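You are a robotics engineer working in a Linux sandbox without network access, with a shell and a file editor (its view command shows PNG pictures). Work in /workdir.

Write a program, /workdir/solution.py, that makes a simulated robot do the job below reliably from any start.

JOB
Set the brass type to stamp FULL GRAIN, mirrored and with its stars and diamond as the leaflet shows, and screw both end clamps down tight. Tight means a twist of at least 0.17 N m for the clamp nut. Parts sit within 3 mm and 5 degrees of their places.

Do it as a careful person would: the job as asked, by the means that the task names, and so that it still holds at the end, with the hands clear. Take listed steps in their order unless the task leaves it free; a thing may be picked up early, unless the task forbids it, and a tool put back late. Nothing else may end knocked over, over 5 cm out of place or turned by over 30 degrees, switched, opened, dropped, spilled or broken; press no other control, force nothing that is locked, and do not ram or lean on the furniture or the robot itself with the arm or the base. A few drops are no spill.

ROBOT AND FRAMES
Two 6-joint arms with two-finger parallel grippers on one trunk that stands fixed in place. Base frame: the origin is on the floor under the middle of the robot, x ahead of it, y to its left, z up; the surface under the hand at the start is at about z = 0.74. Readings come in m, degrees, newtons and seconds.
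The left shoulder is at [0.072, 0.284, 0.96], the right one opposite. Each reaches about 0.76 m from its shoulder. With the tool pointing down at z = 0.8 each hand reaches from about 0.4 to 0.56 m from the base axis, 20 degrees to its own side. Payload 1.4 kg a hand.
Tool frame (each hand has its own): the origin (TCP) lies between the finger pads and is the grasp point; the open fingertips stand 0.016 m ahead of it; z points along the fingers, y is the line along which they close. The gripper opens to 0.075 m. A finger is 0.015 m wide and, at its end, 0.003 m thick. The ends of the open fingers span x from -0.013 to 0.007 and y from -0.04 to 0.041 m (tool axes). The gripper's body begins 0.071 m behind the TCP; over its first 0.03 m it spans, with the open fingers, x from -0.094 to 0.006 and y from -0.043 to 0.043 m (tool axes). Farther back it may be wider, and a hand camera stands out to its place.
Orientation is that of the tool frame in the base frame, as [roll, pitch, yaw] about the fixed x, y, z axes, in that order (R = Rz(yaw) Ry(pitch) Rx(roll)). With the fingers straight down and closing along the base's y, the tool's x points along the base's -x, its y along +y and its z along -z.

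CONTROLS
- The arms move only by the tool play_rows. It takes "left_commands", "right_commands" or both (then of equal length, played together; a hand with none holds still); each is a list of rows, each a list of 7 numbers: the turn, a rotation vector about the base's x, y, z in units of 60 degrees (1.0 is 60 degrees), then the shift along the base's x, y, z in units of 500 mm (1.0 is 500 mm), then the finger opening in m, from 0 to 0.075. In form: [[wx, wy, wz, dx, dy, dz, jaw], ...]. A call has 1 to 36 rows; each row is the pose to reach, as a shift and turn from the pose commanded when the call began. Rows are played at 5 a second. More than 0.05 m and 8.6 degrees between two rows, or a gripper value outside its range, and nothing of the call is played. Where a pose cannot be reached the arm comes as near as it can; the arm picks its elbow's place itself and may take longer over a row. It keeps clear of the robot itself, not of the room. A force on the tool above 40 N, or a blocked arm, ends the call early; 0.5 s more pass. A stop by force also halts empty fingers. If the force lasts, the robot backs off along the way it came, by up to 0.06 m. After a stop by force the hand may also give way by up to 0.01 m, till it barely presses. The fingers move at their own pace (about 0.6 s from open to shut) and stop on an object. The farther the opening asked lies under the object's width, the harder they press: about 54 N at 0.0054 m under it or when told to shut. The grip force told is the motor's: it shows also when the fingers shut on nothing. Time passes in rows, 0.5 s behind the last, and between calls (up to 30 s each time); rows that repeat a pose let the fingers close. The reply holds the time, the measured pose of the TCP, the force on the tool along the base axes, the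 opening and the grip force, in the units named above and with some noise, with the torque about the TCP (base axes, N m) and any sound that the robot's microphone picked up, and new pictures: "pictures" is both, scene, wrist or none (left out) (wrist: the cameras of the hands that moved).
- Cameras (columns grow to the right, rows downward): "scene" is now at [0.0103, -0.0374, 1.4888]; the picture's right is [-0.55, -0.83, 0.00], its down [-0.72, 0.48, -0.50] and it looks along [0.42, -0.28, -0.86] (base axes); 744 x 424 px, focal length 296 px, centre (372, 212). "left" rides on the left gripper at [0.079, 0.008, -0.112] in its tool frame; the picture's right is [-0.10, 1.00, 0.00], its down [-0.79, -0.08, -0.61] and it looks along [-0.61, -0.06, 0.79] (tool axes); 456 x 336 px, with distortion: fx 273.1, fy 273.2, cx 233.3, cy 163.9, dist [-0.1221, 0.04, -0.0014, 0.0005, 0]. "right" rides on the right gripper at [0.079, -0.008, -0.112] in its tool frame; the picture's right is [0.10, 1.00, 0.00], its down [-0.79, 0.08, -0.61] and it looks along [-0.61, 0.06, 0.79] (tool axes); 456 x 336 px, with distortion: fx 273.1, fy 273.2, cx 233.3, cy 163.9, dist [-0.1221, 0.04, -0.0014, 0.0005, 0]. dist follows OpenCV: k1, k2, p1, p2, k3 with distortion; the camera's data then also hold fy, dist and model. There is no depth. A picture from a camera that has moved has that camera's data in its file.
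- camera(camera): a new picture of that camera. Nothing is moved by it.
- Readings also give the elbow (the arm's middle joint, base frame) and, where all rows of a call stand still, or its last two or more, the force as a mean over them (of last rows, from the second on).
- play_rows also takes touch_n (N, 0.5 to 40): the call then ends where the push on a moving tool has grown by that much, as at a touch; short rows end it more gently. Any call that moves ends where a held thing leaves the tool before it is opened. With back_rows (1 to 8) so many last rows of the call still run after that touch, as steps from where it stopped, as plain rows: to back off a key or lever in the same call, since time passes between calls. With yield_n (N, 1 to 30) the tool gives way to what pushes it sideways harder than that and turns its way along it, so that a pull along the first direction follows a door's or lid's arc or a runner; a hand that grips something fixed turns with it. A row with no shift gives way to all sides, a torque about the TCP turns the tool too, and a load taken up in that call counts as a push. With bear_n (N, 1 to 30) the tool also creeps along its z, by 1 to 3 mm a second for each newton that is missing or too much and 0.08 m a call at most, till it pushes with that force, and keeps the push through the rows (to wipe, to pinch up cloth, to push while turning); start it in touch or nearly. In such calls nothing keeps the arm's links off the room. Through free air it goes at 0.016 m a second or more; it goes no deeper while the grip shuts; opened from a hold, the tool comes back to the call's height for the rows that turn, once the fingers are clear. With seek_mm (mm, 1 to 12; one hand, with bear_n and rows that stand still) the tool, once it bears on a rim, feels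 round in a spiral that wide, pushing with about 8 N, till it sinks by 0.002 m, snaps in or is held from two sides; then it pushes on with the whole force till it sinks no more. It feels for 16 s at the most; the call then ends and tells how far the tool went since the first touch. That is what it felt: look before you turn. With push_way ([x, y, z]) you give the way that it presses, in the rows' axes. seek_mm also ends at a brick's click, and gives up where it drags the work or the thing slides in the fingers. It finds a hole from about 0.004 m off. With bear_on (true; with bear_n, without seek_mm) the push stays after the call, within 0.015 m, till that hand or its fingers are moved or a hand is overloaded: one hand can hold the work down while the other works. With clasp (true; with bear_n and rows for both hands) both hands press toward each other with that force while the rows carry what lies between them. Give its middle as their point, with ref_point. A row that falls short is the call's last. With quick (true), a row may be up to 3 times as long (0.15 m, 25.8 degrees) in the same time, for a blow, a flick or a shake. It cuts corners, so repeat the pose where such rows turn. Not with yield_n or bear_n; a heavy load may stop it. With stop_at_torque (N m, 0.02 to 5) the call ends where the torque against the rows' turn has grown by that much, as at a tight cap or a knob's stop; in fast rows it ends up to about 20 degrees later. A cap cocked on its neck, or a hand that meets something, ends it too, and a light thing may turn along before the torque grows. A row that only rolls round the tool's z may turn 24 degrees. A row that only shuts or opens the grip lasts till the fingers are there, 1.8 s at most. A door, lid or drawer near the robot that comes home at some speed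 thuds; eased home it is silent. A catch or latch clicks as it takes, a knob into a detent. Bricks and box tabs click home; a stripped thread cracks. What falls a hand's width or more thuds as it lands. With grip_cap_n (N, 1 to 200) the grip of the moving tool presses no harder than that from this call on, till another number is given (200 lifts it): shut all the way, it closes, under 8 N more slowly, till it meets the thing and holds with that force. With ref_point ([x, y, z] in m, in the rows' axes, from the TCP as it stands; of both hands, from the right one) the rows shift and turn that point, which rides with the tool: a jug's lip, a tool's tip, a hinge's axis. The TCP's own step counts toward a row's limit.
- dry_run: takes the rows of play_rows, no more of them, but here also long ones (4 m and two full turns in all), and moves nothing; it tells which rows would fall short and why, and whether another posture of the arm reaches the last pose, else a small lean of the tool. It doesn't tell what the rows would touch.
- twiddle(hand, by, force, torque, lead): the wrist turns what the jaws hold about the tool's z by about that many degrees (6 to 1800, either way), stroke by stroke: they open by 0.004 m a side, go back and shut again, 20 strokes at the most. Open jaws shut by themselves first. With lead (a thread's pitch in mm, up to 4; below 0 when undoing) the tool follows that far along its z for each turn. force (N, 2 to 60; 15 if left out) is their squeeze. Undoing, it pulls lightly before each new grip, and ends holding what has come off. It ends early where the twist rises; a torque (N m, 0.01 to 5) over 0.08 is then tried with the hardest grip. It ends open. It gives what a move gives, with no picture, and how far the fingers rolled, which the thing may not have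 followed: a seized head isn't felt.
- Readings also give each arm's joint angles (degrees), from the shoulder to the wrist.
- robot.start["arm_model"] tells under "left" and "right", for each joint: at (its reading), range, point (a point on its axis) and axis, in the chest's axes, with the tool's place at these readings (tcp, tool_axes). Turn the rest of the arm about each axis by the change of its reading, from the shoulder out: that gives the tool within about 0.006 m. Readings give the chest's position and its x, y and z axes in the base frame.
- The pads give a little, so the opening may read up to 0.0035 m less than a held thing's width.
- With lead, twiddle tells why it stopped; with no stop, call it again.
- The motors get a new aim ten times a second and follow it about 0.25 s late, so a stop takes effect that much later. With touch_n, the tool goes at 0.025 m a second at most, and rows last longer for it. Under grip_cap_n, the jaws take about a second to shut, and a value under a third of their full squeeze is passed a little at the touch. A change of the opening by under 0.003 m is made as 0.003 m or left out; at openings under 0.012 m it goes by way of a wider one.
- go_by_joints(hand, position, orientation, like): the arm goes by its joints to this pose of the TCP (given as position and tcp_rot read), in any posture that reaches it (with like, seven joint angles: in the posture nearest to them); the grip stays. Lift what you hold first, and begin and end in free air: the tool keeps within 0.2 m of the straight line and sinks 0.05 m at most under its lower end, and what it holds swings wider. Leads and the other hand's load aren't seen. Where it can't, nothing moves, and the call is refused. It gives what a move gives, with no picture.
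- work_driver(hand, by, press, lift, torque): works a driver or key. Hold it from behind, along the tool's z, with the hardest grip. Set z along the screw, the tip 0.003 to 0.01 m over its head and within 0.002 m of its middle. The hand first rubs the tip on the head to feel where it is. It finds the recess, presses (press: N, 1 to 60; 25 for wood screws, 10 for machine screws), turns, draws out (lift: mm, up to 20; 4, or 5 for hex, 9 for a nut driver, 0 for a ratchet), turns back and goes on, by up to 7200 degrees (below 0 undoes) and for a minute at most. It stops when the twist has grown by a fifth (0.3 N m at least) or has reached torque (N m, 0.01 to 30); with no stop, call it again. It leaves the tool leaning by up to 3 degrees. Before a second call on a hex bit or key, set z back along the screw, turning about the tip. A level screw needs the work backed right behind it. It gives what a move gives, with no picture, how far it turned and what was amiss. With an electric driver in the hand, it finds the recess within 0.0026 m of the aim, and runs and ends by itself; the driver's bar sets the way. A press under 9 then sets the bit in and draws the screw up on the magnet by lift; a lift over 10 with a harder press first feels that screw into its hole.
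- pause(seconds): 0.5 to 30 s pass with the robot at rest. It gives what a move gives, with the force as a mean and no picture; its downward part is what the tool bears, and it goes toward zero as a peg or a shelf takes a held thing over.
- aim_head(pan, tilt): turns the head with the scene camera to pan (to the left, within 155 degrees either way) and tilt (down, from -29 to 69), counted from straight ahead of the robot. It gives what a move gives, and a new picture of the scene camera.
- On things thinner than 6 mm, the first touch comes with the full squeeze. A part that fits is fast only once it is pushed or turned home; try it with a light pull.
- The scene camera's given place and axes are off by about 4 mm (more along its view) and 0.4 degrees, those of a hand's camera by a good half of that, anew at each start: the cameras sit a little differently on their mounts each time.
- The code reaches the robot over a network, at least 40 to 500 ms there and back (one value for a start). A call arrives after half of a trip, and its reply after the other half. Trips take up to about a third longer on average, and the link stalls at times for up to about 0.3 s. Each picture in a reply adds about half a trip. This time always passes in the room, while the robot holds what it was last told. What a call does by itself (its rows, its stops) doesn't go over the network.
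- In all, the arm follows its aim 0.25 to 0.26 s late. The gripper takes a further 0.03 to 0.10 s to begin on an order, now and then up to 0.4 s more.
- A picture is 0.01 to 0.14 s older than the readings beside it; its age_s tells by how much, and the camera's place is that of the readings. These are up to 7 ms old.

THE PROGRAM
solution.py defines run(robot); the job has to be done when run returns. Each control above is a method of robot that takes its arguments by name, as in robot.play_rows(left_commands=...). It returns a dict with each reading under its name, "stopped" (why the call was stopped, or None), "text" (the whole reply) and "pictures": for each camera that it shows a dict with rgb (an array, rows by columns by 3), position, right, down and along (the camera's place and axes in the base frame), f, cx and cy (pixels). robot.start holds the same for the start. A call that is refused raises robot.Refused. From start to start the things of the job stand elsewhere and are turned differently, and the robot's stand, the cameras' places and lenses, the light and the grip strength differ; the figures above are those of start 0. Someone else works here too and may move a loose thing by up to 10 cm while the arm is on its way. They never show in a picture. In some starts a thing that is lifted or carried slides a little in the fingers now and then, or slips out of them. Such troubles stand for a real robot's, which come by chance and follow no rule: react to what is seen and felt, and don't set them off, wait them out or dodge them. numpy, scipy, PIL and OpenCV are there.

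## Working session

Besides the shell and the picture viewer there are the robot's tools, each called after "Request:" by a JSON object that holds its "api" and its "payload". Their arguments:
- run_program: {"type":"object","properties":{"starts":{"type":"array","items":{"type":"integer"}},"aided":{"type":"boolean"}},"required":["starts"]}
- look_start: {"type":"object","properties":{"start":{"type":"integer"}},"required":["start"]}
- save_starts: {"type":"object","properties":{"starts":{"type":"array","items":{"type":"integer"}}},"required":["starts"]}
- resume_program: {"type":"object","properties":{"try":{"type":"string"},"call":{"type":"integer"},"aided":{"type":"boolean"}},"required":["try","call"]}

Start 0 reads:
time: 0.0
left_position: [0.27, -0.0481, 0.972]
left_tcp_rot: [-179.9, 0.4, 179.8]
left_contact_force: [-0.1, 0.7, -1.1]
left_ft_torque: [0.03, -0.01, 0.02]
left_opening: 0.075
left_grasp_force: 0.0
left_joint angles: [54.0, 37.7, 0.0, 56.1, 85.9, 90.2, 53.7]
left_elbow: [0.1672, 0.1529, 1.169]
right_position: [0.3429, -0.3812, 0.9718]
right_tcp_rot: [179.8, 0.2, -179.7]
right_contact_force: [-0.4, 0.0, -0.4]
right_ft_torque: [-0.03, 0.01, -0.01]
right_opening: 0.075
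right_grasp_force: 0.1
right_joint angles: [-14.1, 14.1, 0.0, 90.6, 75.3, 89.7, -14.3]
right_elbow: [0.142, -0.3199, 1.2163]
chest position: [-0.0, 0.0001, 0.9601]
chest axes: [[1.0, 0.0, 0.0], [0.0, 1.0, 0.0], [0.0, 0.0, 1.0]]
head pan, tilt: [-33.6, 59.8]
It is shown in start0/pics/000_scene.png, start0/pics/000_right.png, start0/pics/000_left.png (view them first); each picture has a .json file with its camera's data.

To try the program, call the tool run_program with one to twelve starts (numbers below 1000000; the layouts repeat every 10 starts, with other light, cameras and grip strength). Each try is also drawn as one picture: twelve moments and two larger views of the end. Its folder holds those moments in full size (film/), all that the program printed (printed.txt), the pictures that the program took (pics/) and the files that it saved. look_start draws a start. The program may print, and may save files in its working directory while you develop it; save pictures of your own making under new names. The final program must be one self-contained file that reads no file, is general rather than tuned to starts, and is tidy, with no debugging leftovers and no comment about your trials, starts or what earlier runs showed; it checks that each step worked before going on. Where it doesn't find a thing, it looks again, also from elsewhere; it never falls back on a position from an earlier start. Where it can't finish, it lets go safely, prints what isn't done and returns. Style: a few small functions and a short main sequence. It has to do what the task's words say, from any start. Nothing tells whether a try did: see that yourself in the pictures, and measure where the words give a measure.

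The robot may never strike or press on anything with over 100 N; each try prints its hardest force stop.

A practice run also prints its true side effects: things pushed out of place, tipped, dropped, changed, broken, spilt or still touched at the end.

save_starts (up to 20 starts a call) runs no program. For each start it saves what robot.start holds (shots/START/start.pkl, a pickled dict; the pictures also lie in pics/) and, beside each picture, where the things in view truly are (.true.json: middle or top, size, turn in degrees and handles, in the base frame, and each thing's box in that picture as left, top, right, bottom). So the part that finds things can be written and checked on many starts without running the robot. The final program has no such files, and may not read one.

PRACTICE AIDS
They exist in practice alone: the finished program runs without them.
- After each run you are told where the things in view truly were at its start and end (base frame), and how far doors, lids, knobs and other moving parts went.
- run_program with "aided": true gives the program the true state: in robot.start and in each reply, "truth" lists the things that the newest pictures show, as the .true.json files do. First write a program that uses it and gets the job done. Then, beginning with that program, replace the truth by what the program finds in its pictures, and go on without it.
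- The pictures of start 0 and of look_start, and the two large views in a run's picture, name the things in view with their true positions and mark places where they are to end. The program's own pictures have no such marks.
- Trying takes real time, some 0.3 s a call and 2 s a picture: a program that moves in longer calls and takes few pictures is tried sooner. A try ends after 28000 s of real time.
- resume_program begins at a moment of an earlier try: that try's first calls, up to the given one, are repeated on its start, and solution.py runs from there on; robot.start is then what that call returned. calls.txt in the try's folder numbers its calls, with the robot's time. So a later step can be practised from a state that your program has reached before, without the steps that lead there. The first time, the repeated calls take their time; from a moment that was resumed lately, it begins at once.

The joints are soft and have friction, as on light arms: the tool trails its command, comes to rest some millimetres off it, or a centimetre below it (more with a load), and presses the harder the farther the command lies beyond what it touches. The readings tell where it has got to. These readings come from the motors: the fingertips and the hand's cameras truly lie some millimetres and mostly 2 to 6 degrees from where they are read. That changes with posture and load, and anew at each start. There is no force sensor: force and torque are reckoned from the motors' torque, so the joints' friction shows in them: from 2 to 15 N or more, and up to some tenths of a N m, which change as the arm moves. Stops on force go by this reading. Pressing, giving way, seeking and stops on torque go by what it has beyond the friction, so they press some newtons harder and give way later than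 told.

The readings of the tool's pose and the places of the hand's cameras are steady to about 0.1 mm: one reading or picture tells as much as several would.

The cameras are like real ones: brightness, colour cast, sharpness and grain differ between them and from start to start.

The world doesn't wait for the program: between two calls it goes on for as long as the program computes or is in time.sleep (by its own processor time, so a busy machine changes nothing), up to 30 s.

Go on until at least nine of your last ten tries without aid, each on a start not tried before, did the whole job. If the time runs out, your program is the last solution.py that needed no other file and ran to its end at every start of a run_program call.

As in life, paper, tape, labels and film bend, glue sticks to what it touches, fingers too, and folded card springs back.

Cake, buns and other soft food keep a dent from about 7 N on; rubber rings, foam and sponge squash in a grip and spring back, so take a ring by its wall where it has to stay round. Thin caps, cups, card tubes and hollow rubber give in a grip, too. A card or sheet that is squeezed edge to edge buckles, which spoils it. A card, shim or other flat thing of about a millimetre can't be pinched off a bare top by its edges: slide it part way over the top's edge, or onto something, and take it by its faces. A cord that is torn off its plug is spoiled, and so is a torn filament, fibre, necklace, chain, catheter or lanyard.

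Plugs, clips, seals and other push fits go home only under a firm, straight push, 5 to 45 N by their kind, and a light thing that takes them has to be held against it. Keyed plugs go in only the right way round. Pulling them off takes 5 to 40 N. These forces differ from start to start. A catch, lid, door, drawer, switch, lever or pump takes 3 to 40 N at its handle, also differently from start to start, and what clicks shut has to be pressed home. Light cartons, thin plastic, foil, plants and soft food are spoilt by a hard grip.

```bash
cd /workdir; ls -laR . | head -50; cat start0/pics/*.json; nproc; free -g; python3 -c "import cv2, scipy, numpy; print(cv2.__version__, scipy.__version__, numpy.__version__)"
```

```text
.:
total 16
drwxr-xr-x  4 agent agent 4096 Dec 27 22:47 .
drwxr-xr-x 22 root  root  4096 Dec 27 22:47 ..
drwxr-xr-x  2 agent agent 4096 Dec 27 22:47 pics
drwxr-xr-x  3 agent agent 4096 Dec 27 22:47 start0

./pics:
total 8
drwxr-xr-x 2 agent agent 4096 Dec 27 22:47 .
drwxr-xr-x 4 agent agent 4096 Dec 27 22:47 ..

./start0:
total 12
drwxr-xr-x 3 agent agent 4096 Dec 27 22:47 .
drwxr-xr-x 4 agent agent 4096 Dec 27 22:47 ..
drwxr-xr-x 2 agent agent 4096 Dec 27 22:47 pics

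./start0/pics:
total 924
drwxr-xr-x 2 agent agent   4096 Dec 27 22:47 .
drwxr-xr-x 3 agent agent   4096 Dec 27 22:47 ..
-rw-r--r-- 1 agent agent    277 Jan  1  1970 000_left.json
-rw-r--r-- 1 agent agent 230947 Jan  1  1970 000_left.png
-rw-r--r-- 1 agent agent    274 Jan  1  1970 000_right.json
-rw-r--r-- 1 agent agent 252881 Jan  1  1970 000_right.png
-rw-r--r-- 1 agent agent    198 Jan  1  1970 000_scene.json
-rw-r--r-- 1 agent agent 434703 Jan  1  1970 000_scene.png
{"position": [0.1898, -0.0399, 1.0837], "right": [0.0999, 0.995, -0.0015], "down": [0.7829, -0.0777, 0.6174], "along": [0.6141, -0.0628, -0.7867], "f": 273.1, "cx": 233.3, "cy": 163.9, "fy": 273.2, "dist": [-0.1221, 0.04, -0.0014, 0.0005, 0], "model": "radial", "age_s": 0.104}{"position": [0.2626, -0.3892, 1.0831], "right": [-0.1035, 0.9946, 0.0044], "down": [0.7847, 0.079, 0.6148], "along": [0.6111, 0.067, -0.7887], "f": 273.1, "cx": 233.3, "cy": 163.9, "fy": 273.2, "dist": [-0.1221, 0.04, -0.0014, 0.0005, 0], "model": "radial", "age_s": 0.095}{"position": [0.0103, -0.0374, 1.4888], "right": [-0.553, -0.8332, 0.0], "down": [-0.7198, 0.4778, -0.5036], "along": [0.4195, -0.2785, -0.864], "f": 295.9, "cx": 372.0, "cy": 212.0, "age_s": 0.094}2
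               total        used        free      shared  buff/cache   available
Mem:               3           0           3           0           0           3
Swap:              0           0           0
4.12.0 1.16.1 2.3.5
```

View /workdir/start0/pics/000_scene.png

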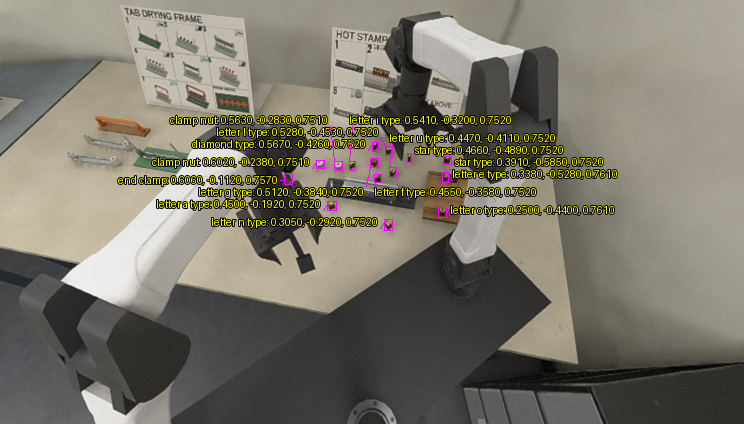

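View /workdir/start0/pics/000_right.png

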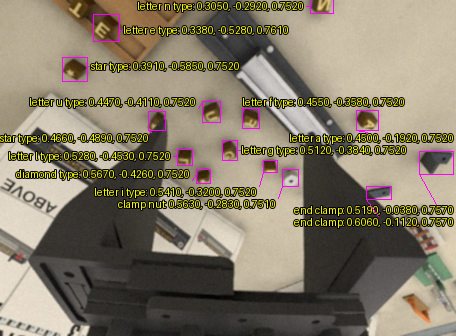

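View /workdir/start0/pics/000_left.png

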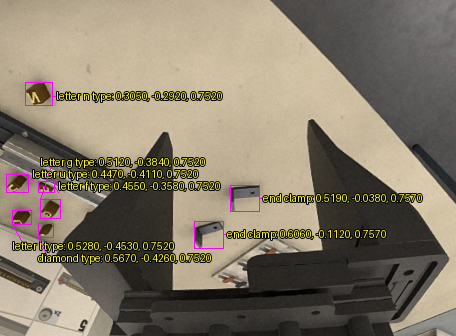

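Request:
{"api": "save_starts", "payload": {"starts": [0,1,2,3,4,5,6,7,8,9]}}

```text
shots/0: start.pkl, pics/000_scene.true.json, pics/000_right.true.json, pics/000_left.true.json
shots/1: start.pkl, pics/000_scene.true.json, pics/000_right.true.json, pics/000_left.true.json
shots/2: start.pkl, pics/000_scene.true.json, pics/000_right.true.json, pics/000_left.true.json
shots/3: start.pkl, pics/000_scene.true.json, pics/000_right.true.json, pics/000_left.true.json
shots/4: start.pkl, pics/000_scene.true.json, pics/000_right.true.json, pics/000_left.true.json
shots/5: start.pkl, pics/000_scene.true.json, pics/000_right.true.json, pics/000_left.true.json
shots/6: start.pkl, pics/000_scene.true.json, pics/000_right.true.json, pics/000_left.true.json
shots/7: start.pkl, pics/000_scene.true.json, pics/000_right.true.json, pics/000_left.true.json
shots/8: start.pkl, pics/000_scene.true.json, pics/000_right.true.json, pics/000_left.true.json
shots/9: start.pkl, pics/000_scene.true.json, pics/000_right.true.json, pics/000_left.true.json
```

Request:
{"api": "look_start", "payload": {"start": 1}}

```text
time: 0.0
left_position: [0.3223, 0.0873, 0.972]
left_tcp_rot: [-179.6, 0.1, 179.6]
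left_contact_force: [-0.3, 0.6, 0.0]
left_ft_torque: [-0.02, 0.03, -0.02]
left_opening: 0.075
left_grasp_force: 0.1
left_joint angles: [34.7, 22.2, 0.0, 79.8, 77.7, 89.7, 34.3]
left_elbow: [0.1581, 0.2319, 1.2051]
right_position: [0.316, -0.2365, 1.0303]
right_tcp_rot: [179.7, 0.1, -179.8]
right_contact_force: [-0.7, -0.4, -0.1]
right_ft_torque: [0.02, 0.01, 0.02]
right_opening: 0.075
right_grasp_force: 0.1
right_joint angles: [11.8, 8.4, 0.0, 84.0, 87.4, 89.7, 11.6]
right_elbow: [0.1169, -0.2882, 1.221]
chest position: [-0.0001, 0.0, 0.9599]
chest axes: [[1.0, -0.0004, 0.0], [0.0004, 1.0, 0.0], [0.0, 0.0, 1.0]]
head pan, tilt: [-16.7, 62.8]
pictures: runs/002_start1/pics/000_scene.png, runs/002_start1/pics/000_right.png, runs/002_start1/pics/000_left.png
```

```bash
cd /workdir; ls -R shots/0 runs; cat shots/0/pics/000_scene.true.json; echo; cat shots/0/pics/000_right.true.json; echo; python3 -c "
import pickle
d=pickle.load(open('shots/0/start.pkl','rb'))
for k,v in d.items():
    if k=='pictures':
        for c,p in v.items():
            print(c,{a:(b.shape if a=='rgb' else b) for a,b in p.items()})
    else: print(k,v)
"
```

```text
runs:
002_start1

runs/002_start1:
pics

runs/002_start1/pics:
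000_left.json
000_left.png
000_right.json
000_right.png
000_scene.json
000_scene.png

shots/0:
pics
start.pkl

shots/0/pics:
000_left.json
000_left.png
000_left.true.json
000_right.json
000_right.png
000_right.true.json
000_scene.json
000_scene.png
000_scene.true.json
{"time_s": 0.0, "things": [{"name": "star type", "centre": [0.466, -0.489, 0.752], "size": [0.012, 0.02, 0.023], "yaw": 50.0, "tilt": 0, "foot_top_z": [0.74, 0.763], "box": [407, 153, 411, 162]}, {"name": "letter f type", "centre": [0.455, -0.358, 0.752], "size": [0.013, 0.02, 0.023], "yaw": -21.0, "tilt": 0, "foot_top_z": [0.74, 0.763], "box": [374, 174, 381, 182]}, {"name": "letter u type", "centre": [0.447, -0.411, 0.752], "size": [0.014, 0.02, 0.023], "yaw": 26.0, "tilt": 0, "foot_top_z": [0.74, 0.763], "box": [389, 167, 396, 177]}, {"name": "letter l type", "centre": [0.528, -0.453, 0.752], "size": [0.013, 0.02, 0.023], "yaw": 178.0, "tilt": 0, "foot_top_z": [0.74, 0.763], "box": [385, 146, 392, 155]}, {"name": "diamond type", "centre": [0.567, -0.426, 0.752], "size": [0.009, 0.02, 0.023], "yaw": 19.0, "tilt": 0, "foot_top_z": [0.74, 0.763], "box": [372, 142, 378, 151]}, {"name": "letter g type", "centre": [0.512, -0.384, 0.752], "size": [0.015, 0.02, 0.023], "yaw": 122.0, "tilt": 0, "foot_top_z": [0.74, 0.763], "box": [370, 158, 378, 167]}, {"name": "letter a type", "centre": [0.45, -0.192, 0.752], "size": [0.016, 0.02, 0.023], "yaw": -11.0, "tilt": 0, "foot_top_z": [0.74, 0.763], "box": [327, 201, 336, 210]}, {"name": "letter i type", "centre": [0.541, -0.32, 0.752], "size": [0.008, 0.02, 0.023], "yaw": 4.0, "tilt": 0, "foot_top_z": [0.74, 0.763], "box": [349, 161, 355, 170]}, {"name": "letter n type", "centre": [0.305, -0.292, 0.752], "size": [0.014, 0.02, 0.023], "yaw": 91.0, "tilt": 0, "foot_top_z":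 [0.74, 0.763], "box": [384, 219, 392, 230]}, {"name": "star type", "centre": [0.391, -0.585, 0.752], "size": [0.012, 0.02, 0.023], "yaw": 142.0, "tilt": 0, "foot_top_z": [0.74, 0.763], "box": [443, 156, 451, 164]}, {"name": "end clamp", "centre": [0.519, -0.038, 0.757], "size": [0.05, 0.022, 0.034], "yaw": 89.0, "tilt": 0, "foot_top_z": [0.74, 0.774]}, {"name": "end clamp", "centre": [0.606, -0.112, 0.757], "size": [0.05, 0.022, 0.034], "yaw": 107.0, "tilt": 0, "foot_top_z": [0.74, 0.774], "box": [284, 173, 292, 184]}, {"name": "clamp nut", "centre": [0.602, -0.238, 0.751], "size": [0.025, 0.025, 0.022], "yaw": 23.0, "tilt": 0, "foot_top_z": [0.74, 0.762], "box": [316, 160, 324, 168]}, {"name": "clamp nut", "centre": [0.563, -0.283, 0.751], "size": [0.025, 0.025, 0.022], "yaw": 113.0, "tilt": 0, "foot_top_z": [0.74, 0.762], "box": [334, 161, 342, 170]}, {"name": "letter o type", "centre": [0.25, -0.44, 0.761], "size": [0.016, 0.02, 0.023], "yaw": -135.0, "tilt": 0, "foot_top_z": [0.749, 0.772], "box": [438, 207, 446, 217]}, {"name": "letter e type", "centre": [0.338, -0.528, 0.761], "size": [0.014, 0.02, 0.023], "yaw": -135.0, "tilt": 0, "foot_top_z": [0.749, 0.772], "box": [442, 172, 448, 182]}]}
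{"time_s": 0.0, "things": [{"name": "star type", "centre": [0.466, -0.489, 0.752], "size": [0.012, 0.02, 0.023], "yaw": 50.0, "tilt": 0, "foot_top_z": [0.74, 0.763], "box": [148, 111, 165, 130]}, {"name": "letter f type", "centre": [0.455, -0.358, 0.752], "size": [0.013, 0.02, 0.023], "yaw": -21.0, "tilt": 0, "foot_top_z": [0.74, 0.763], "box": [242, 108, 259, 128]}, {"name": "letter u type", "centre": [0.447, -0.411, 0.752], "size": [0.014, 0.02, 0.023], "yaw": 26.0, "tilt": 0, "foot_top_z": [0.74, 0.763], "box": [202, 101, 220, 122]}, {"name": "letter l type", "centre": [0.528, -0.453, 0.752], "size": [0.013, 0.02, 0.023], "yaw": 178.0, "tilt": 0, "foot_top_z": [0.74, 0.763], "box": [177, 149, 192, 165]}, {"name": "diamond type", "centre": [0.567, -0.426, 0.752], "size": [0.009, 0.02, 0.023], "yaw": 19.0, "tilt": 0, "foot_top_z": [0.74, 0.763], "box": [196, 169, 210, 183]}, {"name": "letter g type", "centre": [0.512, -0.384, 0.752], "size": [0.015, 0.02, 0.023], "yaw": 122.0, "tilt": 0, "foot_top_z": [0.74, 0.763], "box": [222, 140, 237, 160]}, {"name": "letter a type", "centre": [0.45, -0.192, 0.752], "size": [0.016, 0.02, 0.023], "yaw": -11.0, "tilt": 0, "foot_top_z": [0.74, 0.763], "box": [356, 110, 378, 130]}, {"name": "letter i type", "centre": [0.541, -0.32, 0.752], "size": [0.008, 0.02, 0.023], "yaw": 4.0, "tilt": 0, "foot_top_z": [0.74, 0.763], "box": [263, 160, 277, 172]}, {"name": "letter n type", "centre": [0.305, -0.292, 0.752], "size": [0.014, 0.02, 0.023], "yaw": 91.0, "tilt": 0, "foot_top_z": [0.74, 0.763], "box": [310, -11, 333, 13]}, {"name": "star type", "centre": [0.391, -0.585, 0.752], "size": [0.012, 0.02, 0.023], "yaw": 142.0, "tilt": 0, "foot_top_z": [0.74, 0.763], "box": [62, 57, 87, 81]}, {"name": "end clamp", "centre": [0.519, -0.038, 0.757],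 "size": [0.05, 0.022, 0.034], "yaw": 89.0, "tilt": 0, "foot_top_z": [0.74, 0.774], "box": [419, 151, 453, 174]}, {"name": "end clamp", "centre": [0.606, -0.112, 0.757], "size": [0.05, 0.022, 0.034], "yaw": 107.0, "tilt": 0, "foot_top_z": [0.74, 0.774], "box": [366, 186, 391, 199]}, {"name": "clamp nut", "centre": [0.602, -0.238, 0.751], "size": [0.025, 0.025, 0.022], "yaw": 23.0, "tilt": 0, "foot_top_z": [0.74, 0.762]}, {"name": "clamp nut", "centre": [0.563, -0.283, 0.751], "size": [0.025, 0.025, 0.022], "yaw": 113.0, "tilt": 0, "foot_top_z": [0.74, 0.762], "box": [282, 169, 298, 186]}, {"name": "letter o type", "centre": [0.25, -0.44, 0.761], "size": [0.016, 0.02, 0.023], "yaw": -135.0, "tilt": 0, "foot_top_z": [0.749, 0.772]}, {"name": "letter e type", "centre": [0.338, -0.528, 0.761], "size": [0.014, 0.02, 0.023], "yaw": -135.0, "tilt": 0, "foot_top_z": [0.749, 0.772], "box": [93, 14, 119, 41]}]}
stopped None
text time: 0.0
left_position: [0.27, -0.0481, 0.972]
left_tcp_rot: [-179.9, 0.4, 179.8]
left_contact_force: [-0.1, 0.7, -1.1]
left_ft_torque: [0.03, -0.01, 0.02]
left_opening: 0.075
left_grasp_force: 0.0
left_joint angles: [54.0, 37.7, 0.0, 56.1, 85.9, 90.2, 53.7]
left_elbow: [0.1672, 0.1529, 1.169]
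right_position: [0.3429, -0.3812, 0.9718]
right_tcp_rot: [179.8, 0.2, -179.7]
right_contact_force: [-0.4, 0.0, -0.4]
right_ft_torque: [-0.03, 0.01, -0.01]
right_opening: 0.075
right_grasp_force: 0.1
right_joint angles: [-14.1, 14.1, 0.0, 90.6, 75.3, 89.7, -14.3]
right_elbow: [0.142, -0.3199, 1.2163]
chest position: [-0.0, 0.0001, 0.9601]
chest axes: [[1.0, 0.0, 0.0], [0.0, 1.0, 0.0], [0.0, 0.0, 1.0]]
head pan, tilt: [-33.6, 59.8]
time 0.0
left_position [0.27, -0.0481, 0.972]
left_tcp_rot [-179.9, 0.4, 179.8]
left_contact_force [-0.1, 0.7, -1.1]
left_ft_torque [0.03, -0.01, 0.02]
left_opening 0.075
left_grasp_force 0.0
left_joint angles [54.0, 37.7, 0.0, 56.1, 85.9, 90.2, 53.7]
left_elbow [0.1672, 0.1529, 1.169]
right_position [0.3429, -0.3812, 0.9718]
right_tcp_rot [179.8, 0.2, -179.7]
right_contact_force [-0.4, 0.0, -0.4]
right_ft_torque [-0.03, 0.01, -0.01]
right_opening 0.075
right_grasp_force 0.1
right_joint angles [-14.1, 14.1, 0.0, 90.6, 75.3, 89.7, -14.3]
right_elbow [0.142, -0.3199, 1.2163]
chest position [-0.0, 0.0001, 0.9601]
chest axes [[1.0, 0.0, 0.0], [0.0, 1.0, 0.0], [0.0, 0.0, 1.0]]
head pan, tilt [-33.6, 59.8]
scene {'position': array([ 0.0103, -0.0374,  1.4888]), 'right': array([-0.553 , -0.8332,  0.    ]), 'down': array([-0.7198,  0.4778, -0.5036]), 'along': array([ 0.4195, -0.2785, -0.864 ]), 'f': 295.9, 'cx': 372.0, 'cy': 212.0, 'age_s': 0.094, 'rgb': (424, 744, 3)}
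right {'position': array([ 0.2626, -0.3892,  1.0831]), 'right': array([-0.1035,  0.9946,  0.0044]), 'down': array([0.7847, 0.079 , 0.6148]), 'along': array([ 0.6111,  0.067 , -0.7887]), 'f': 273.1, 'cx': 233.3, 'cy': 163.9, 'fy': 273.2, 'dist': array([-0.1221,  0.04  , -0.0014,  0.0005,  0.    ]), 'model': 'radial', 'age_s': 0.095, 'rgb': (336, 456, 3)}
left {'position': array([ 0.1898, -0.0399,  1.0837]), 'right': array([ 0.0999,  0.995 , -0.0015]), 'down': array([ 0.7829, -0.0777,  0.6174]), 'along': array([ 0.6141, -0.0628, -0.7867]), 'f': 273.1, 'cx': 233.3, 'cy': 163.9, 'fy': 273.2, 'dist': array([-0.1221,  0.04  , -0.0014,  0.0005,  0.    ]), 'model': 'radial', 'age_s': 0.104, 'rgb': (336, 456, 3)}
arm_model {'left': {'at': [53.97, 37.68, 0.0, 56.07, 85.93, 90.2, 53.72], 'range': [[-148.0, 173.0], [-88.0, 118.0], [0.0, 0.0], [2.0, 175.0], [-88.0, 88.0], [2.0, 178.0], [-118.0, 118.0]], 'point': [[0.06, 0.3, -0.0409], [0.0717, 0.2838, 0.0], [0.0717, 0.2838, 0.0], [0.1667, 0.1533, 0.2089], [0.3128, -0.0476, 0.2528], [0.3363, -0.0798, 0.179], [0.3132, -0.048, 0.1435]], 'axis': [[0.0, 0.0, -1.0], [0.8087, 0.5882, 0.0], [0.0, 0.0, 0.0], [0.8087, 0.5882, 0.0], [0.8087, 0.5882, 0.0], [0.5882, -0.8087, 0.0057], [-0.0062, 0.0025, 1.0]], 'slides': [False, False, False, False, False, False, False], 'tcp': [0.2701, -0.0481, 0.0122], 'tool_axes': [[-1.0, 0.0043, -0.0062], [0.0043, 1.0, -0.0025], [0.0062, -0.0025, -1.0]]}, 'right': {'at': [-14.06, 14.08, 0.0, 90.56, 75.27, 89.73, -14.32], 'range': [[-148.0, 173.0], [-88.0, 118.0], [0.0, 0.0], [2.0, 175.0], [-88.0, 88.0], [2.0, 178.0], [-118.0, 118.0]], 'point': [[0.06, -0.3, -0.0409], [0.0794, -0.3048, 0.0], [0.0794, -0.3048, 0.0], [0.1417, -0.3204, 0.2561], [0.3864, -0.3817, 0.2522], [0.4248, -0.3914, 0.1782], [0.3866, -0.3816,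 0.1429]], 'axis': [[0.0, 0.0, 1.0], [0.2429, 0.97, 0.0], [0.0, 0.0, 0.0], [0.2429, 0.97, 0.0], [0.2429, 0.97, 0.0], [-0.97, 0.2429, -0.0016], [0.0027, 0.0042, -1.0]], 'slides': [False, False, False, False, False, False, False], 'tcp': [0.3429, -0.3813, 0.0118], 'tool_axes': [[-1.0, -0.0045, -0.0027], [-0.0045, 1.0, 0.0041], [0.0027, 0.0042, -1.0]]}}
```

View /workdir/runs/002_start1/pics/000_scene.png

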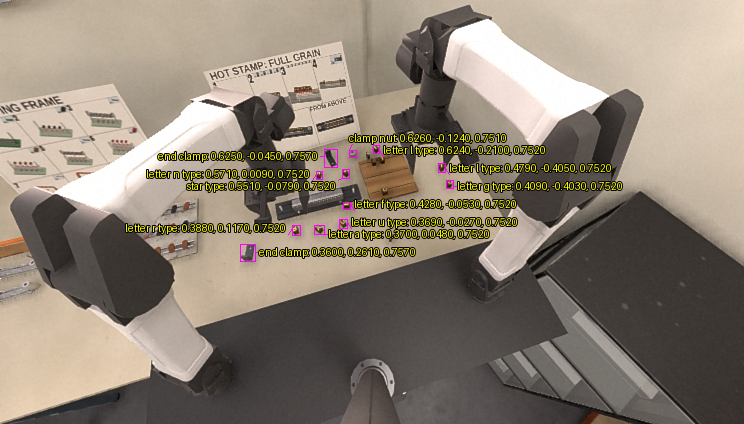

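```bash
cd /workdir; mkdir -p v; cat > mont.py <<'E'
import sys, cv2, numpy as np
def mont(files, out, cols=2, scale=1.0, label=True):
    ims=[cv2.imread(f) if isinstance(f,str) else f for f in files]
    ims=[cv2.resize(i,None,fx=scale,fy=scale,interpolation=cv2.INTER_CUBIC if scale>1 else cv2.INTER_AREA) for i in ims]
    h=max(i.shape[0] for i in ims); w=max(i.shape[1] for i in ims)
    rows=(len(ims)+cols-1)//cols
    M=np.zeros((rows*h,cols*w,3),np.uint8)
    for k,i in enumerate(ims):
        r,c=divmod(k,cols)
        M[r*h:r*h+i.shape[0],c*w:c*w+i.shape[1]]=i
        if label and isinstance(files[k],str):
            cv2.putText(M,files[k][-28:],(c*w+3,r*h+12),0,0.4,(0,0,255),1)
    cv2.imwrite(out,M)
if __name__=='__main__':
    mont(sys.argv[4:],sys.argv[1],int(sys.argv[2]),float(sys.argv[3]))
E
python3 mont.py v/a.png 2 1 shots/{0,1,2,3,4,5}/pics/000_scene.png; python3 mont.py v/b.png 2 1 shots/{6,7,8,9}/pics/000_scene.png
python3 - <<'E'
import json,glob,pickle
for s in range(10):
    seen={}
    for c in ['scene','left','right']:
        for t in json.load(open(f'shots/{s}/pics/000_{c}.true.json'))['things']:
            seen[(t['name'],tuple(t.get('centre',[])))]=t
    d=pickle.load(open(f'shots/{s}/start.pkl','rb'))
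    print('START',s,d['left_position'],d['right_position'],d['head pan, tilt'])
    for k,t in sorted(seen.items()):
        print('   ',t['name'],t['centre'],t['size'],t['yaw'],t['tilt'], {a:b for a,b in t.items() if a not in('name','centre','size','yaw','tilt','box','foot_top_z')})
E
```

```text
START 0 [0.27, -0.0481, 0.972] [0.3429, -0.3812, 0.9718] [-33.6, 59.8]
    clamp nut [0.563, -0.283, 0.751] [0.025, 0.025, 0.022] 113.0 0 {}
    clamp nut [0.602, -0.238, 0.751] [0.025, 0.025, 0.022] 23.0 0 {}
    diamond type [0.567, -0.426, 0.752] [0.009, 0.02, 0.023] 19.0 0 {}
    end clamp [0.519, -0.038, 0.757] [0.05, 0.022, 0.034] 89.0 0 {}
    end clamp [0.606, -0.112, 0.757] [0.05, 0.022, 0.034] 107.0 0 {}
    letter a type [0.45, -0.192, 0.752] [0.016, 0.02, 0.023] -11.0 0 {}
    letter e type [0.338, -0.528, 0.761] [0.014, 0.02, 0.023] -135.0 0 {}
    letter f type [0.455, -0.358, 0.752] [0.013, 0.02, 0.023] -21.0 0 {}
    letter g type [0.512, -0.384, 0.752] [0.015, 0.02, 0.023] 122.0 0 {}
    letter i type [0.541, -0.32, 0.752] [0.008, 0.02, 0.023] 4.0 0 {}
    letter l type [0.528, -0.453, 0.752] [0.013, 0.02, 0.023] 178.0 0 {}
    letter n type [0.305, -0.292, 0.752] [0.014, 0.02, 0.023] 91.0 0 {}
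    letter o type [0.25, -0.44, 0.761] [0.016, 0.02, 0.023] -135.0 0 {}
    letter u type [0.447, -0.411, 0.752] [0.014, 0.02, 0.023] 26.0 0 {}
    star type [0.391, -0.585, 0.752] [0.012, 0.02, 0.023] 142.0 0 {}
    star type [0.466, -0.489, 0.752] [0.012, 0.02, 0.023] 50.0 0 {}
START 1 [0.3223, 0.0873, 0.972] [0.316, -0.2365, 1.0303] [-16.7, 62.8]
    clamp nut [0.448, 0.222, 0.751] [0.025, 0.025, 0.022] -60.0 0 {}
    clamp nut [0.626, -0.124, 0.751] [0.025, 0.025, 0.022] -42.0 0 {}
    diamond type [0.603, -0.175, 0.752] [0.009, 0.02, 0.023] 95.0 0 {}
    end clamp [0.36, 0.261, 0.757] [0.05, 0.022, 0.034] -14.0 0 {}
    end clamp [0.625, -0.045, 0.757] [0.05, 0.022, 0.034] -169.0 0 {}
    letter a type [0.37, 0.048, 0.752] [0.016, 0.02, 0.023] -52.0 0 {}
    letter f type [0.428, -0.053, 0.752] [0.013, 0.02, 0.023] 165.0 0 {}
    letter g type [0.409, -0.403, 0.752] [0.015, 0.02, 0.023] -113.0 0 {}
    letter i type [0.281, -0.154, 0.752] [0.008, 0.02, 0.023] 62.0 0 {}
    letter l type [0.479, -0.405, 0.752] [0.013, 0.02, 0.023] 83.0 0 {}
    letter l type [0.624, -0.21, 0.752] [0.013, 0.02, 0.023] 116.0 0 {}
    letter n type [0.571, 0.009, 0.752] [0.014, 0.02, 0.023] 63.0 0 {}
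    letter r type [0.388, 0.117, 0.752] [0.016, 0.02, 0.023] 91.0 0 {}
    letter u type [0.369, -0.027, 0.752] [0.014, 0.02, 0.023] -67.0 0 {}
    star type [0.551, -0.079, 0.752] [0.012, 0.02, 0.023] 126.0 0 {}
    star type [0.559, 0.121, 0.752] [0.012, 0.02, 0.023] 118.0 0 {}
START 2 [0.3201, 0.0934, 0.9719] [0.3083, -0.1328, 0.972] [1.8, 61.4]
    clamp nut [0.33, 0.05, 0.751] [0.025, 0.025, 0.022] -140.0 0 {}
    clamp nut [0.394, 0.274, 0.751] [0.025, 0.025, 0.022] -112.0 0 {}
    diamond type [0.395, -0.156, 0.752] [0.009, 0.02, 0.023] -178.0 0 {}
    end clamp [0.461, 0.164, 0.757] [0.05, 0.022, 0.034] -34.0 0 {}
    end clamp [0.538, 0.127, 0.757] [0.05, 0.022, 0.034] -68.0 0 {}
    letter a type [0.615, -0.304, 0.752] [0.016, 0.02, 0.023] -70.0 0 {}
    letter f type [0.567, 0.049, 0.752] [0.013, 0.02, 0.023] -22.0 0 {}
    letter g type [0.561, -0.107, 0.752] [0.015, 0.02, 0.023] -55.0 0 {}
    letter i type [0.366, -0.326, 0.752] [0.008, 0.02, 0.023] 149.0 0 {}
    letter l type [0.534, -0.048, 0.752] [0.013, 0.02, 0.023] 121.0 0 {}
    letter l type [0.639, -0.223, 0.752] [0.013, 0.02, 0.023] 54.0 0 {}
    letter n type [0.253, -0.238, 0.752] [0.014, 0.02, 0.023] 97.0 0 {}
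    letter r type [0.385, -0.069, 0.752] [0.016, 0.02, 0.023] 10.0 0 {}
    letter u type [0.634, -0.067, 0.752] [0.014, 0.02, 0.023] 11.0 0 {}
    star type [0.364, -0.234, 0.752] [0.012, 0.02, 0.023] -142.0 0 {}
    star type [0.617, 0.07, 0.752] [0.012, 0.02, 0.023] -69.0 0 {}
START 3 [0.3052, 0.134, 0.9721] [0.2774, -0.4386, 1.0174] [8.8, 63.5]
    clamp nut [0.449, 0.067, 0.751] [0.025, 0.025, 0.022] -95.0 0 {}
    clamp nut [0.465, 0.253, 0.751] [0.025, 0.025, 0.022] 9.0 0 {}
    diamond type [0.493, -0.338, 0.752] [0.009, 0.02, 0.023] -80.0 0 {}
    end clamp [0.429, 0.173, 0.757] [0.05, 0.022, 0.034] -151.0 0 {}
    end clamp [0.466, 0.336, 0.757] [0.05, 0.022, 0.034] -126.0 0 {}
    letter a type [0.694, -0.236, 0.752] [0.016, 0.02, 0.023] -83.0 0 {}
    letter f type [0.353, -0.252, 0.752] [0.013, 0.02, 0.023] 140.0 0 {}
    letter g type [0.336, -0.067, 0.752] [0.015, 0.02, 0.023] 25.0 0 {}
    letter i type [0.672, -0.297, 0.752] [0.008, 0.02, 0.023] 120.0 0 {}
    letter l type [0.416, 0.015, 0.752] [0.013, 0.02, 0.023] 135.0 0 {}
    letter l type [0.597, 0.032, 0.752] [0.013, 0.02, 0.023] -156.0 0 {}
    letter n type [0.695, -0.074, 0.752] [0.014, 0.02, 0.023] 55.0 0 {}
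    letter r type [0.567, -0.033, 0.752] [0.016, 0.02, 0.023] 8.0 0 {}
    letter u type [0.353, -0.18, 0.752] [0.014, 0.02, 0.023] 128.0 0 {}
    star type [0.611, 0.107, 0.752] [0.012, 0.02, 0.023] -45.0 0 {}
    star type [0.646, -0.003, 0.752] [0.012, 0.02, 0.023] 96.0 0 {}
START 4 [0.2687, -0.0475, 0.9725] [0.3068, -0.4689, 0.9718] [-37.1, 60.0]
    clamp nut [0.5, -0.294, 0.751] [0.025, 0.025, 0.022] -175.0 0 {}
    clamp nut [0.51, -0.098, 0.751] [0.025, 0.025, 0.022] 47.0 0 {}
    diamond type [0.359, -0.516, 0.752] [0.009, 0.02, 0.023] 163.0 0 {}
    end clamp [0.445, -0.354, 0.757] [0.05, 0.022, 0.034] -3.0 0 {}
    end clamp [0.656, -0.111, 0.757] [0.05, 0.022, 0.034] 43.0 0 {}
    letter a type [0.284, -0.299, 0.752] [0.016, 0.02, 0.023] -139.0 0 {}
    letter e type [0.28, -0.485, 0.761] [0.014, 0.02, 0.023] -133.0 0 {}
    letter g type [0.428, -0.475, 0.752] [0.015, 0.02, 0.023] 60.0 0 {}
    letter i type [0.231, -0.33, 0.752] [0.008, 0.02, 0.023] 40.0 0 {}
    letter l type [0.243, -0.213, 0.752] [0.013, 0.02, 0.023] 112.0 0 {}
    letter l type [0.354, -0.194, 0.752] [0.013, 0.02, 0.023] -22.0 0 {}
    letter r type [0.564, -0.356, 0.752] [0.016, 0.02, 0.023] -86.0 0 {}
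    letter t type [0.259, -0.508, 0.761] [0.015, 0.02, 0.023] -133.0 0 {}
    letter u type [0.354, -0.408, 0.752] [0.014, 0.02, 0.023] -67.0 0 {}
    star type [0.085, -0.542, 0.752] [0.012, 0.02, 0.023] 28.0 0 {}
    star type [0.223, -0.166, 0.752] [0.012, 0.02, 0.023] 174.0 0 {}
START 5 [0.2766, 0.4355, 0.9697] [0.3242, -0.2259, 0.9715] [-1.1, 58.9]
    clamp nut [0.318, -0.032, 0.751] [0.025, 0.025, 0.022] 54.0 0 {}
    clamp nut [0.393, 0.079, 0.751] [0.025, 0.025, 0.022] -24.0 0 {}
    diamond type [0.389, -0.007, 0.752] [0.009, 0.02, 0.023] 54.0 0 {}
    end clamp [0.463, 0.262, 0.757] [0.05, 0.022, 0.034] 162.0 0 {}
    end clamp [0.591, 0.08, 0.757] [0.05, 0.022, 0.034] -66.0 0 {}
    letter a type [0.4, -0.073, 0.752] [0.016, 0.02, 0.023] -89.0 0 {}
    letter f type [0.618, -0.285, 0.752] [0.013, 0.02, 0.023] -20.0 0 {}
    letter g type [0.547, 0.012, 0.752] [0.015, 0.02, 0.023] -124.0 0 {}
    letter i type [0.364, -0.229, 0.752] [0.008, 0.02, 0.023] 123.0 0 {}
    letter l type [0.354, -0.109, 0.752] [0.013, 0.02, 0.023] 88.0 0 {}
    letter n type [0.374, -0.281, 0.752] [0.014, 0.02, 0.023] 146.0 0 {}
    letter o type [0.438, -0.184, 0.761] [0.016, 0.02, 0.023] -90.0 0 {}
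    letter r type [0.619, 0.003, 0.752] [0.016, 0.02, 0.023] 175.0 0 {}
    letter u type [0.27, -0.109, 0.752] [0.014, 0.02, 0.023] 11.0 0 {}
    star type [0.623, -0.237, 0.752] [0.012, 0.02, 0.023] 78.0 0 {}
    star type [0.73, -0.314, 0.752] [0.012, 0.02, 0.023] 74.0 0 {}
START 6 [0.307, 0.1332, 0.9721] [0.2709, -0.4424, 1.0047] [-7.5, 58.2]
    clamp nut [0.379, -0.018, 0.751] [0.025, 0.025, 0.022] 162.0 0 {}
    clamp nut [0.522, 0.237, 0.751] [0.025, 0.025, 0.022] 141.0 0 {}
    diamond type [0.532, 0.18, 0.752] [0.009, 0.02, 0.023] 112.0 0 {}
    end clamp [0.369, 0.193, 0.757] [0.05, 0.022, 0.034] -89.0 0 {}
    end clamp [0.625, -0.044, 0.757] [0.05, 0.022, 0.034] 97.0 0 {}
    letter a type [0.512, -0.093, 0.752] [0.016, 0.02, 0.023] -153.0 0 {}
    letter f type [0.567, -0.01, 0.752] [0.013, 0.02, 0.023] 24.0 0 {}
    letter g type [0.386, -0.068, 0.752] [0.015, 0.02, 0.023] -100.0 0 {}
    letter i type [0.72, -0.214, 0.752] [0.008, 0.02, 0.023] -80.0 0 {}
    letter l type [0.39, 0.083, 0.752] [0.013, 0.02, 0.023] 138.0 0 {}
    letter l type [0.541, 0.094, 0.752] [0.013, 0.02, 0.023] 119.0 0 {}
    letter n type [0.25, -0.224, 0.752] [0.014, 0.02, 0.023] -4.0 0 {}
    letter r type [0.624, -0.142, 0.752] [0.016, 0.02, 0.023] -31.0 0 {}
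    letter u type [0.617, -0.244, 0.752] [0.014, 0.02, 0.023] 112.0 0 {}
    star type [0.366, -0.349, 0.752] [0.012, 0.02, 0.023] 36.0 0 {}
    star type [0.617, 0.022, 0.752] [0.012, 0.02, 0.023] 5.0 0 {}
START 7 [0.3016, 0.1424, 0.9719] [0.2646, -0.4531, 1.0062] [13.8, 62.8]
    clamp nut [0.275, 0.117, 0.751] [0.025, 0.025, 0.022] 62.0 0 {}
    clamp nut [0.553, 0.22, 0.751] [0.025, 0.025, 0.022] -44.0 0 {}
    diamond type [0.532, -0.013, 0.752] [0.009, 0.02, 0.023] -3.0 0 {}
    end clamp [0.504, 0.288, 0.757] [0.05, 0.022, 0.034] 83.0 0 {}
    end clamp [0.584, 0.118, 0.757] [0.05, 0.022, 0.034] -163.0 0 {}
    letter a type [0.482, -0.142, 0.752] [0.016, 0.02, 0.023] 73.0 0 {}
    letter f type [0.64, -0.09, 0.752] [0.013, 0.02, 0.023] 145.0 0 {}
    letter g type [0.531, -0.163, 0.752] [0.015, 0.02, 0.023] -172.0 0 {}
    letter i type [0.33, -0.167, 0.752] [0.008, 0.02, 0.023] -115.0 0 {}
    letter l type [0.382, 0.011, 0.752] [0.013, 0.02, 0.023] 171.0 0 {}
    letter l type [0.612, 0.055, 0.752] [0.013, 0.02, 0.023] 159.0 0 {}
    letter n type [0.31, 0.011, 0.752] [0.014, 0.02, 0.023] 154.0 0 {}
    letter r type [0.331, -0.087, 0.752] [0.016, 0.02, 0.023] -87.0 0 {}
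    letter u type [0.345, -0.205, 0.752] [0.014, 0.02, 0.023] 112.0 0 {}
    star type [0.409, -0.104, 0.752] [0.012, 0.02, 0.023] -111.0 0 {}
    star type [0.594, -0.141, 0.752] [0.012, 0.02, 0.023] -39.0 0 {}
START 8 [0.2569, 0.0914, 1.0208] [0.3117, -0.1241, 1.0029] [-30.3, 54.4]
    clamp nut [0.395, 0.052, 0.751] [0.025, 0.025, 0.022] -172.0 0 {}
    clamp nut [0.628, 0.078, 0.751] [0.025, 0.025, 0.022] -68.0 0 {}
    diamond type [0.374, -0.223, 0.752] [0.009, 0.02, 0.023] 24.0 0 {}
    end clamp [0.365, -0.053, 0.757] [0.05, 0.022, 0.034] 10.0 0 {}
    end clamp [0.57, 0.082, 0.757] [0.05, 0.022, 0.034] 68.0 0 {}
    letter a type [0.67, -0.124, 0.752] [0.016, 0.02, 0.023] -3.0 0 {}
    letter f type [0.389, -0.01, 0.752] [0.013, 0.02, 0.023] 156.0 0 {}
    letter g type [0.565, 0.009, 0.752] [0.015, 0.02, 0.023] 46.0 0 {}
    letter i type [0.378, -0.356, 0.752] [0.008, 0.02, 0.023] -178.0 0 {}
    letter l type [0.566, 0.192, 0.752] [0.013, 0.02, 0.023] 153.0 0 {}
    letter l type [0.73, -0.244, 0.752] [0.013, 0.02, 0.023] 118.0 0 {}
    letter n type [0.584, -0.324, 0.752] [0.014, 0.02, 0.023] -143.0 0 {}
    letter r type [0.512, -0.39, 0.752] [0.016, 0.02, 0.023] 53.0 0 {}
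    letter u type [0.534, -0.035, 0.752] [0.014, 0.02, 0.023] 103.0 0 {}
    star type [0.339, -0.111, 0.752] [0.012, 0.02, 0.023] -118.0 0 {}
    star type [0.644, -0.081, 0.752] [0.012, 0.02, 0.023] -28.0 0 {}
START 9 [0.2995, 0.1489, 0.9716] [0.3481, -0.1906, 0.9717] [6.3, 59.1]
    clamp nut [0.398, 0.14, 0.751] [0.025, 0.025, 0.022] -130.0 0 {}
    clamp nut [0.596, 0.179, 0.751] [0.025, 0.025, 0.022] -20.0 0 {}
    diamond type [0.621, 0.113, 0.752] [0.009, 0.02, 0.023] 149.0 0 {}
    end clamp [0.427, 0.336, 0.757] [0.05, 0.022, 0.034] -90.0 0 {}
    end clamp [0.505, 0.272, 0.757] [0.05, 0.022, 0.034] -61.0 0 {}
    letter a type [0.333, -0.014, 0.752] [0.016, 0.02, 0.023] -124.0 0 {}
    letter f type [0.381, -0.212, 0.752] [0.013, 0.02, 0.023] -94.0 0 {}
    letter g type [0.572, 0.042, 0.752] [0.015, 0.02, 0.023] -166.0 0 {}
    letter i type [0.49, -0.348, 0.752] [0.008, 0.02, 0.023] 121.0 0 {}
    letter l type [0.354, -0.114, 0.752] [0.013, 0.02, 0.023] -10.0 0 {}
    letter l type [0.538, -0.357, 0.752] [0.013, 0.02, 0.023] -114.0 0 {}
    letter n type [0.546, -0.057, 0.752] [0.014, 0.02, 0.023] 66.0 0 {}
    letter r type [0.636, -0.18, 0.752] [0.016, 0.02, 0.023] -79.0 0 {}
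    letter u type [0.635, -0.264, 0.752] [0.014, 0.02, 0.023] 141.0 0 {}
    star type [0.613, -0.129, 0.752] [0.012, 0.02, 0.023] 134.0 0 {}
    star type [0.616, -0.318, 0.752] [0.012, 0.02, 0.023] -19.0 0 {}
```

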